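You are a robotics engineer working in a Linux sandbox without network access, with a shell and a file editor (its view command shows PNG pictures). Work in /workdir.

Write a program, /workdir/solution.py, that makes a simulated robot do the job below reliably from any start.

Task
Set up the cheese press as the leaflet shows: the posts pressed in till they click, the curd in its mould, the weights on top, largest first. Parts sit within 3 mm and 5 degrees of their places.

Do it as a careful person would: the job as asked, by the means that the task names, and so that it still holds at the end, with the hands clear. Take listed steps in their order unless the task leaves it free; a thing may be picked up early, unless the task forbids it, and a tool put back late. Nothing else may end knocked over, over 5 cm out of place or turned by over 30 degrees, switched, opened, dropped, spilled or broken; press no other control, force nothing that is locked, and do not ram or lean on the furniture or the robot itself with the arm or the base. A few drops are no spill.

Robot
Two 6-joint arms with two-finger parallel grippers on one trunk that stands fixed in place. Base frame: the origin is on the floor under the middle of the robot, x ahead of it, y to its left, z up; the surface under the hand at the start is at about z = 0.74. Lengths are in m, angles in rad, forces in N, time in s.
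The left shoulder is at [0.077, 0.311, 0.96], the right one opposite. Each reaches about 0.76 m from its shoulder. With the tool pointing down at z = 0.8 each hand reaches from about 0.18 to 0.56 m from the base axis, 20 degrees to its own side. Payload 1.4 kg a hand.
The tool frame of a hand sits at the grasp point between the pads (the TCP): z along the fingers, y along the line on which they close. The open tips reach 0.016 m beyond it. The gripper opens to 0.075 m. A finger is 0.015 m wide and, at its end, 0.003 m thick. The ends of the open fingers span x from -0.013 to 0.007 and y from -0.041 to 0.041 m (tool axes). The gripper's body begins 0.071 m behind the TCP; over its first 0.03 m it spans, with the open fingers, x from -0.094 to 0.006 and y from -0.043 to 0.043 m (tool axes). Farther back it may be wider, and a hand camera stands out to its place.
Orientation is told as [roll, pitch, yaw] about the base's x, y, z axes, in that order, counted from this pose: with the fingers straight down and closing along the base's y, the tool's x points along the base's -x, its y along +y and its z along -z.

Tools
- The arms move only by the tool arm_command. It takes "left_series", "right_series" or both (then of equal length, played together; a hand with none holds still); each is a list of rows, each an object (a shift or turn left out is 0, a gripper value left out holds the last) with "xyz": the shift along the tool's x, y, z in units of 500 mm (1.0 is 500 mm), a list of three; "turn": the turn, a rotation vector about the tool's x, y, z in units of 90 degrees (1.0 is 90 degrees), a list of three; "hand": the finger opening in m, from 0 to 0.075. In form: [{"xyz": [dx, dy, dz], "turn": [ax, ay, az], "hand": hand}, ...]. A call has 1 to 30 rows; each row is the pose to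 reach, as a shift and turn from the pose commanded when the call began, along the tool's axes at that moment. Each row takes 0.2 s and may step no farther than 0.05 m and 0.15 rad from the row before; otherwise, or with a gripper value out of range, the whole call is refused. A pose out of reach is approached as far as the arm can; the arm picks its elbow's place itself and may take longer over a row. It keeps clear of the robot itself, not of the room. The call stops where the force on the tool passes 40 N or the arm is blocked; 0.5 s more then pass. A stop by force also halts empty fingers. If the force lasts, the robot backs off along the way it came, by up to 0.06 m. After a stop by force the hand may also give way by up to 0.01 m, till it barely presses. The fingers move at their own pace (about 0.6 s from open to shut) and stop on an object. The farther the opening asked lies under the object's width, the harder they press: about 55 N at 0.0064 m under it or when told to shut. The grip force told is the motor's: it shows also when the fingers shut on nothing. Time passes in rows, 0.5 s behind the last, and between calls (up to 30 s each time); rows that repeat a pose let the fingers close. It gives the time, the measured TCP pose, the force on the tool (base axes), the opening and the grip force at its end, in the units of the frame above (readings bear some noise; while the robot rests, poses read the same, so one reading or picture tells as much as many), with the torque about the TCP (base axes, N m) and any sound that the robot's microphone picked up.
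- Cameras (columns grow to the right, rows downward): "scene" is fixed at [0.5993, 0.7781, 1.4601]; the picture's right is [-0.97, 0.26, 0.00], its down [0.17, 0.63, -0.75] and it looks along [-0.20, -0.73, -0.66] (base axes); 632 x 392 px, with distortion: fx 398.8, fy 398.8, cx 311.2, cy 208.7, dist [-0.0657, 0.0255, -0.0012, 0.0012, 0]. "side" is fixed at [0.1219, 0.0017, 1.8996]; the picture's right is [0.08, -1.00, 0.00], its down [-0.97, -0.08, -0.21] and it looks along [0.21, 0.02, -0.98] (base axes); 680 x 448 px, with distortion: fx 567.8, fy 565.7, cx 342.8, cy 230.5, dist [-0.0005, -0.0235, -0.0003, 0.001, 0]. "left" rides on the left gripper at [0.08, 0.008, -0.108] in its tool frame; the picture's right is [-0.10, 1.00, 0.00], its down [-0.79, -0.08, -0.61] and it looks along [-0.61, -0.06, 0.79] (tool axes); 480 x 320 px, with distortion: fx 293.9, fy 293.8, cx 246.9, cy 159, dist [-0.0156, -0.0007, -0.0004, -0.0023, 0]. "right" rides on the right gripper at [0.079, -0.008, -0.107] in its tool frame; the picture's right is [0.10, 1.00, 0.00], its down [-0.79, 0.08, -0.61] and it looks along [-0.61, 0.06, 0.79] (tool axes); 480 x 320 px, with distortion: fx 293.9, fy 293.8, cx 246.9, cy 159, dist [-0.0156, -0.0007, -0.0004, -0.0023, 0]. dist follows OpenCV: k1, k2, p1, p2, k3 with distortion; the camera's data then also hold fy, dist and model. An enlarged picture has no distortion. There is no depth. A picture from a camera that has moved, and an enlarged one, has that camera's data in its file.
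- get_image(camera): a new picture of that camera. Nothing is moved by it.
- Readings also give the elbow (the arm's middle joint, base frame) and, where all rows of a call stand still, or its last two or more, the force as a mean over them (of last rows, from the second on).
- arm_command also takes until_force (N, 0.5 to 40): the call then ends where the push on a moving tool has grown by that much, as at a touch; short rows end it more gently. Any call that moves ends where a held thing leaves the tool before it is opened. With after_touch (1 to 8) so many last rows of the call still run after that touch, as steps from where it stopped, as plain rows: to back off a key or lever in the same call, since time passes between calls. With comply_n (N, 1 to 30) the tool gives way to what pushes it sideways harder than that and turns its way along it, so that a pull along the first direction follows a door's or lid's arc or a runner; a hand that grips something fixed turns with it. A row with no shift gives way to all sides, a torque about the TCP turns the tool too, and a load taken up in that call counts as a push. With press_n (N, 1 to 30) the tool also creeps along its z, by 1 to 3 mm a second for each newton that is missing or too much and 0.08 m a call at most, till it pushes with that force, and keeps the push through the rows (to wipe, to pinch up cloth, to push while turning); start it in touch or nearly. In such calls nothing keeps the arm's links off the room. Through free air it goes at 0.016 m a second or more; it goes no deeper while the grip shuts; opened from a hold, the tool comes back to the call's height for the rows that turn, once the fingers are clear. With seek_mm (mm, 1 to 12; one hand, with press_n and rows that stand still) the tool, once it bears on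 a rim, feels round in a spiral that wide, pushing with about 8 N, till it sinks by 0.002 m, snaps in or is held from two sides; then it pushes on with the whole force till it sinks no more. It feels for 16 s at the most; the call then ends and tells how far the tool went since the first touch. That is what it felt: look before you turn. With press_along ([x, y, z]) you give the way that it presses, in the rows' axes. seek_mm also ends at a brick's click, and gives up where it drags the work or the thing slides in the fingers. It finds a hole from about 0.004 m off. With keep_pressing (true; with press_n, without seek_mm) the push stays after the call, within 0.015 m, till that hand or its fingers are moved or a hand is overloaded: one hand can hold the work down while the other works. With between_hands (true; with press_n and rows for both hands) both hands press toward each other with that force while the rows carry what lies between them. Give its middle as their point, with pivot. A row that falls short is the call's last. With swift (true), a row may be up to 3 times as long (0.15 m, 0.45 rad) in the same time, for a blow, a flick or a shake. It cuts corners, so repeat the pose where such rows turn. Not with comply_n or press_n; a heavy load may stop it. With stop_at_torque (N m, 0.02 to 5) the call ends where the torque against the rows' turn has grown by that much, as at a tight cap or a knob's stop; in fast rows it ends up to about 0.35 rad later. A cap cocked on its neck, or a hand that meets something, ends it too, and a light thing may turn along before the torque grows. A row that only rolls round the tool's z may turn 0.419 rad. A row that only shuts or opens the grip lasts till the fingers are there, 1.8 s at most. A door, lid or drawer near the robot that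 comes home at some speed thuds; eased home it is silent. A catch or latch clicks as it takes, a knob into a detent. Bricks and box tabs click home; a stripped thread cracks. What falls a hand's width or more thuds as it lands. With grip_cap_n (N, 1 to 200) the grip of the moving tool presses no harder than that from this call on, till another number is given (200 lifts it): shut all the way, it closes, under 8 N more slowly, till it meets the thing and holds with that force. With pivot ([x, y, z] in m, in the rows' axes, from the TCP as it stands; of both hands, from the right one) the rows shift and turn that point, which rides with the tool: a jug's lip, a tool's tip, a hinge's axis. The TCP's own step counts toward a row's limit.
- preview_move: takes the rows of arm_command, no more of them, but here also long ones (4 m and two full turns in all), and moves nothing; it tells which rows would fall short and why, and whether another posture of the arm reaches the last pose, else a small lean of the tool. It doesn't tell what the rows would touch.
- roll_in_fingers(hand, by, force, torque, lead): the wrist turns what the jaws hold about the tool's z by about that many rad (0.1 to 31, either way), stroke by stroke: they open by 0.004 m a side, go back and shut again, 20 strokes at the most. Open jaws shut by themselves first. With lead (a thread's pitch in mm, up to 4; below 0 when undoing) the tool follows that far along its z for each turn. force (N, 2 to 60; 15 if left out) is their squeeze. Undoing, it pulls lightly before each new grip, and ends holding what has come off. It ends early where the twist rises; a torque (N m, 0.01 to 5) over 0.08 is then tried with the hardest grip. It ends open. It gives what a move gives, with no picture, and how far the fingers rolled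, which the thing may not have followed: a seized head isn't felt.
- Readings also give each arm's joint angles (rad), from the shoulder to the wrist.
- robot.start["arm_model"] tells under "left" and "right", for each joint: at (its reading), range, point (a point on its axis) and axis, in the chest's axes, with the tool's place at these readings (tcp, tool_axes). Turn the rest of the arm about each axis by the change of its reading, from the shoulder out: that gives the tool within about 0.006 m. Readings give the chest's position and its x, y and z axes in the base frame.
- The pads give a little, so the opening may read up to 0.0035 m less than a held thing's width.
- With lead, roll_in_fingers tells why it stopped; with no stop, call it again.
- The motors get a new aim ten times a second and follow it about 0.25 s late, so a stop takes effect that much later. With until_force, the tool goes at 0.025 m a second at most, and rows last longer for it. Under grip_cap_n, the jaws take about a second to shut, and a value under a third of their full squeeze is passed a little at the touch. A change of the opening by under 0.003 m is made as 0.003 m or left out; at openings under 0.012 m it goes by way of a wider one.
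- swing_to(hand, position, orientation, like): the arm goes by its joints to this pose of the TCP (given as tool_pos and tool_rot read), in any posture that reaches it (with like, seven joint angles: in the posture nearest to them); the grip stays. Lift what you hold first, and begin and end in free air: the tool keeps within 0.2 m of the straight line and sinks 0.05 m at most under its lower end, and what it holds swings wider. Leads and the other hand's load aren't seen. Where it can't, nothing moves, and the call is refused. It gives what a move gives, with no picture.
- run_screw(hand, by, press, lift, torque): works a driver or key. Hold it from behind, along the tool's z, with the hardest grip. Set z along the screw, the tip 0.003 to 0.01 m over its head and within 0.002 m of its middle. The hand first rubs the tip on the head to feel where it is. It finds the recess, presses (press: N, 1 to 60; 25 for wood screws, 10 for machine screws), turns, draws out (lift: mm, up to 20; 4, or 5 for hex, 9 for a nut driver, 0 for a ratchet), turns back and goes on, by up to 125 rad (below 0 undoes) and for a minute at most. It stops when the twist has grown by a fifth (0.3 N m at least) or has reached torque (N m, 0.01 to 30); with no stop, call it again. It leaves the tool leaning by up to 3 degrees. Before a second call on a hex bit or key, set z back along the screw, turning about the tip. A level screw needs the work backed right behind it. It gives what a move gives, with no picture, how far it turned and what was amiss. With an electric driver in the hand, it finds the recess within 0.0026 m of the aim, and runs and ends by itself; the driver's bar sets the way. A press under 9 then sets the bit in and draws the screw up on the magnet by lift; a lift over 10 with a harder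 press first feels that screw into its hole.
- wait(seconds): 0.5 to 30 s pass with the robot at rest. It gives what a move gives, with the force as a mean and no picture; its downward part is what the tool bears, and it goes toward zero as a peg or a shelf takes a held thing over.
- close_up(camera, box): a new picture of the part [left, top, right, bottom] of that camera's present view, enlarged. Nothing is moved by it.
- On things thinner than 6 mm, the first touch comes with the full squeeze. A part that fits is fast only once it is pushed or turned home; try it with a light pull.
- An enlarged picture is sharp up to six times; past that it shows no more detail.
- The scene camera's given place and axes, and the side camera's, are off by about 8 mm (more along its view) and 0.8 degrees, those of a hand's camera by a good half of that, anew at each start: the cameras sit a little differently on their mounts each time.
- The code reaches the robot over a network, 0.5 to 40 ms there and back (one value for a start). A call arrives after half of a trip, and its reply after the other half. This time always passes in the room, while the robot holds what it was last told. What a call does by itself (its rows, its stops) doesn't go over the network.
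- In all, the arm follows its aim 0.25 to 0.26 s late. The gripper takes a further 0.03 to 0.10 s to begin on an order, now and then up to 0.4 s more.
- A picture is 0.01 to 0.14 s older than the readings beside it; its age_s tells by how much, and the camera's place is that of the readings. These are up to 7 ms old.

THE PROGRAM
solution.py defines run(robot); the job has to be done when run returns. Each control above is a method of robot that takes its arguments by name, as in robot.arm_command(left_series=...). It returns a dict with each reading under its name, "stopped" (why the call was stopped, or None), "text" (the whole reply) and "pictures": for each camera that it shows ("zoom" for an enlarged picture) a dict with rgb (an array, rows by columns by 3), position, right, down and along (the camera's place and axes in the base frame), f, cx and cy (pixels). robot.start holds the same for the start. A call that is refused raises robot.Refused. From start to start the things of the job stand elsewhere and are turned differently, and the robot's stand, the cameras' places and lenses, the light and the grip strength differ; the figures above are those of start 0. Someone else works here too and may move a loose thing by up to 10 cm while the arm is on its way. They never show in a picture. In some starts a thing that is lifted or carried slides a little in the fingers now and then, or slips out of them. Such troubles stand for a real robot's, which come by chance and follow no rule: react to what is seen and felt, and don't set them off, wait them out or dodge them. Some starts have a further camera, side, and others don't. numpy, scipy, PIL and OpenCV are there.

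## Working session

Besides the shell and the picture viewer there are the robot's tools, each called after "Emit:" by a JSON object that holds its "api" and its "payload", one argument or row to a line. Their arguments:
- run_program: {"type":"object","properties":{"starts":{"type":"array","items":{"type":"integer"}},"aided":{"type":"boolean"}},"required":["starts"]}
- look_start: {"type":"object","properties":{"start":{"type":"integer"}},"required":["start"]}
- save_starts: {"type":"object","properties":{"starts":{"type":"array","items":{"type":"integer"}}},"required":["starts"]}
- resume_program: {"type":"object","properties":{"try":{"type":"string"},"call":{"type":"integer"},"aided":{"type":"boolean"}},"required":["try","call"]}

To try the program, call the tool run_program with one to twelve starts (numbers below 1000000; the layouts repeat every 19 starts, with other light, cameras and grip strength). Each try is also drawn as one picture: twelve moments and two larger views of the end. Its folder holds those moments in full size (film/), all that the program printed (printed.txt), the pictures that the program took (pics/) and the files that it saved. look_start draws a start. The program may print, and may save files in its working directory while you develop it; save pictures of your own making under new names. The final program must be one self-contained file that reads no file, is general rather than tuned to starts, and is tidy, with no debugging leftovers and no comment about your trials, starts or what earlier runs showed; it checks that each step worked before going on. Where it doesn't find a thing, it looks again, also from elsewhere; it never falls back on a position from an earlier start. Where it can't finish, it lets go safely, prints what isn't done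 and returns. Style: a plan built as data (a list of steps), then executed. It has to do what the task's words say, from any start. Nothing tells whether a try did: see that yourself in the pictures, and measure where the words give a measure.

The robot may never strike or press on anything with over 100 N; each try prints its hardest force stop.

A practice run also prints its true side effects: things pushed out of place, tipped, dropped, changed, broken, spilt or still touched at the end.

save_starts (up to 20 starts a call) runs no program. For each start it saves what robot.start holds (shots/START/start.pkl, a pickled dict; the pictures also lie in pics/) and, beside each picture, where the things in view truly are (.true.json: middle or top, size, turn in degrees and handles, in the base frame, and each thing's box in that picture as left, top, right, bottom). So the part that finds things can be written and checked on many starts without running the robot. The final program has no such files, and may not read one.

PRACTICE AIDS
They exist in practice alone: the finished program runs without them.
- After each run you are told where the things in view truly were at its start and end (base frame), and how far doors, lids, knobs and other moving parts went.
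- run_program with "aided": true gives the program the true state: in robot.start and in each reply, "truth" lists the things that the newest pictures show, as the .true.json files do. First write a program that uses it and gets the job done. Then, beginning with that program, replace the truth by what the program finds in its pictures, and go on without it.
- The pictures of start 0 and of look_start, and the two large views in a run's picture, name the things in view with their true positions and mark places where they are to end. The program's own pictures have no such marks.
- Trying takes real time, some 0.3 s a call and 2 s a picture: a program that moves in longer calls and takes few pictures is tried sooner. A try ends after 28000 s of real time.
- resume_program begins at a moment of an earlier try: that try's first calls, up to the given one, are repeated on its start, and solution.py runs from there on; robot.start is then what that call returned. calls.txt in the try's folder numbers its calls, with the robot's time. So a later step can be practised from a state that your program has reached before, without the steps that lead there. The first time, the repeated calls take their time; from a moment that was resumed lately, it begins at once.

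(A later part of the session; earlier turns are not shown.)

View /workdir/runs/038_start223/film.png

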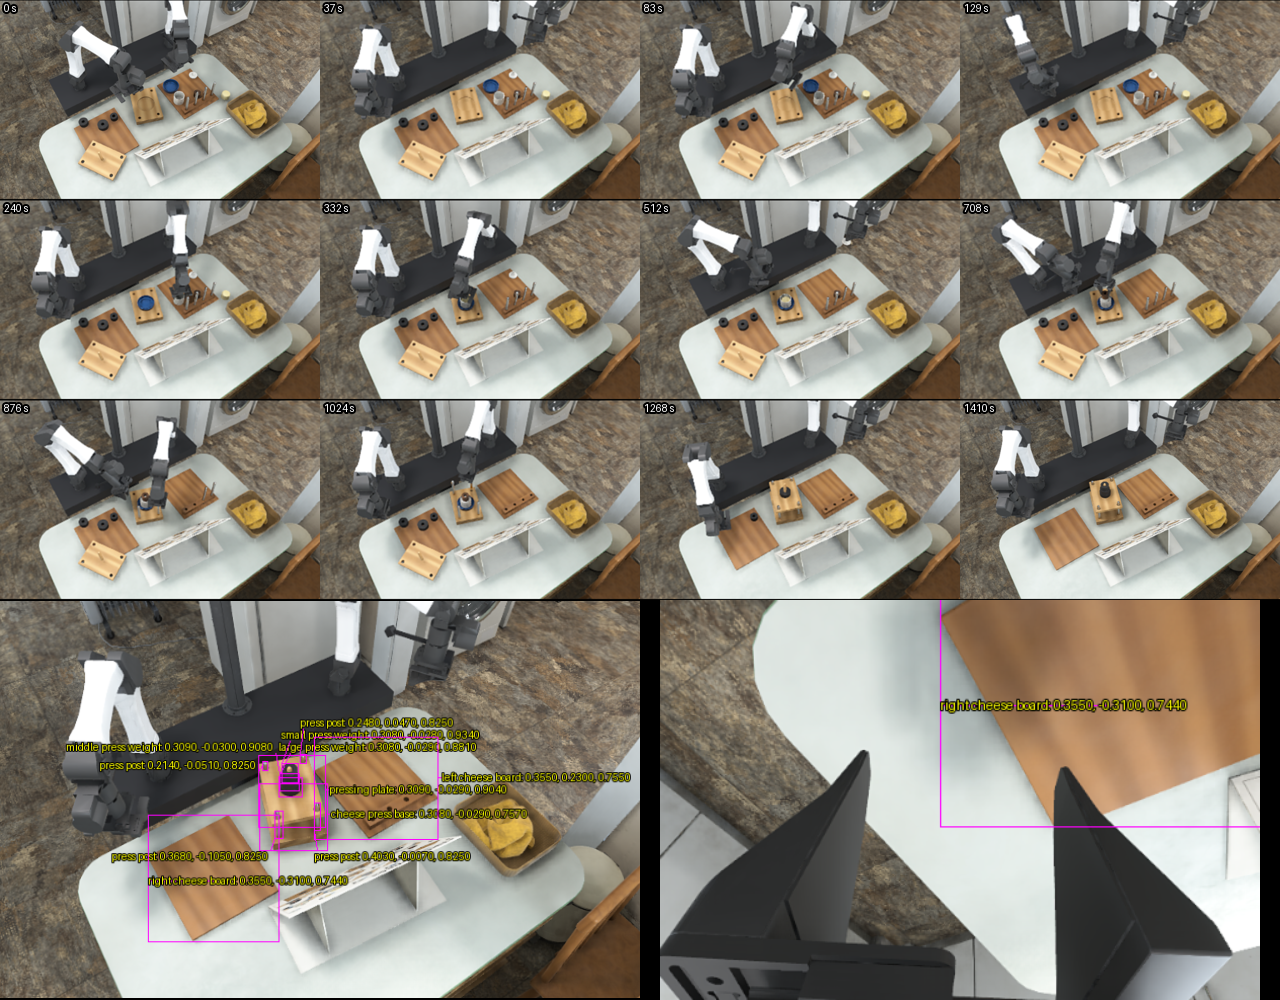

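```bash
cd /workdir && cmp solution.py old/solution_038.py && echo SAME && wc -l solution.py && python -m py_compile solution.py && echo COMPILES && grep -nE "open\(|pickle|truth|imwrite|\.save\(|import " solution.py; echo ---; grep -niE "trial|earlier run|start [0-9]|debug|TODO" solution.py; echo ---; ls runs | tail -14
```

```text
SAME
2198 solution.py
COMPILES
8:import copy
9:import itertools
10:from contextlib import contextmanager, suppress
11:from dataclasses import dataclass
12:from functools import lru_cache
13:from operator import itemgetter
15:import cv2
16:import numpy as np
17:from scipy.optimize import least_squares
18:from scipy.spatial import ConvexHull
19:from scipy.spatial.transform import Rotation
---
680:        trial = Thing(thing.shape, start)
681:        return trial, fit([trial], views, [Freedom([trial], frame, sigma)], others, reach)
685:        trial, match = fitted(frame @ pose(axes=about(Y, angle)) @ inv(frame) @ thing.pose, 4 * MM)
686:        slid = (brass_slide(trial, views, others) if thing.shape is POST
687:                else edge_slide(trial, views, others, np.arange(-39, 7, 1.5) * MM))
689:            moved, again = fitted(trial.pose @ pose(Z * slid), 2.5 * MM)
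690:            if thing.shape is POST or again.count(moved) @ [1, -0.5] > match.count(trial) @ [1, -0.5]:
691:                trial, match = moved, again
692:        best = max(best, (match.quality(trial) - 0.06 * bool(angle), trial.pose), key=by_score)
693:        if match.worst(trial) > 0.72:
1159:        trial = [Thing(thing.shape, pose(top, about(Z, angle * DEG)) @ pose(-top) @ thing.pose) for thing in press]
1160:        base = trial[0]
1162:            shift = level_slide(base, eye, others + trial, reach * MM)
1163:            for thing in trial:
1165:        freedoms = [Freedom(trial, base.pose, spread((20, 20, 0.01), (0.01, 0.01, 5))),
1167:        if fit([base], [eye], freedoms, others + trial, 8 * MM).quality(base) > 0.65:
---
037_start208
037_start211
038_start212
038_start213
038_start214
038_start215
038_start216
038_start217
038_start218
038_start219
038_start220
038_start221
038_start222
038_start223
```

```bash
cd /workdir && for d in runs/038_start*; do echo "== $d"; cat $d/printed.txt | cut -c1-170; done | head -150
```

```text
== runs/038_start212
Trying to put post 1 in its place: the left hand is held back.
Trying to put post 1 in its place: the left hand is held back.
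Trying to put post 1 in its place: the left hand is held back.
Trying to put post 1 in its place: the left hand is held back.
== runs/038_start213
== runs/038_start214
== runs/038_start215
== runs/038_start216
== runs/038_start217
== runs/038_start218
Trying to put the large weight in its place: the left arm finds no free way.
== runs/038_start219
== runs/038_start220
== runs/038_start221
Trying to put the curd in its place: it slipped out of the left hand.
== runs/038_start222
Trying to put the pusher in its place: it is not where it was.
== runs/038_start223
Trying to put the follower in its place: it is not seen in the fingers.
Trying to put the follower in its place: it is not seen in the fingers.
Trying to put the follower in its place: it is not seen in the fingers.
Trying to put the follower in its place: it is not seen in the fingers.
```

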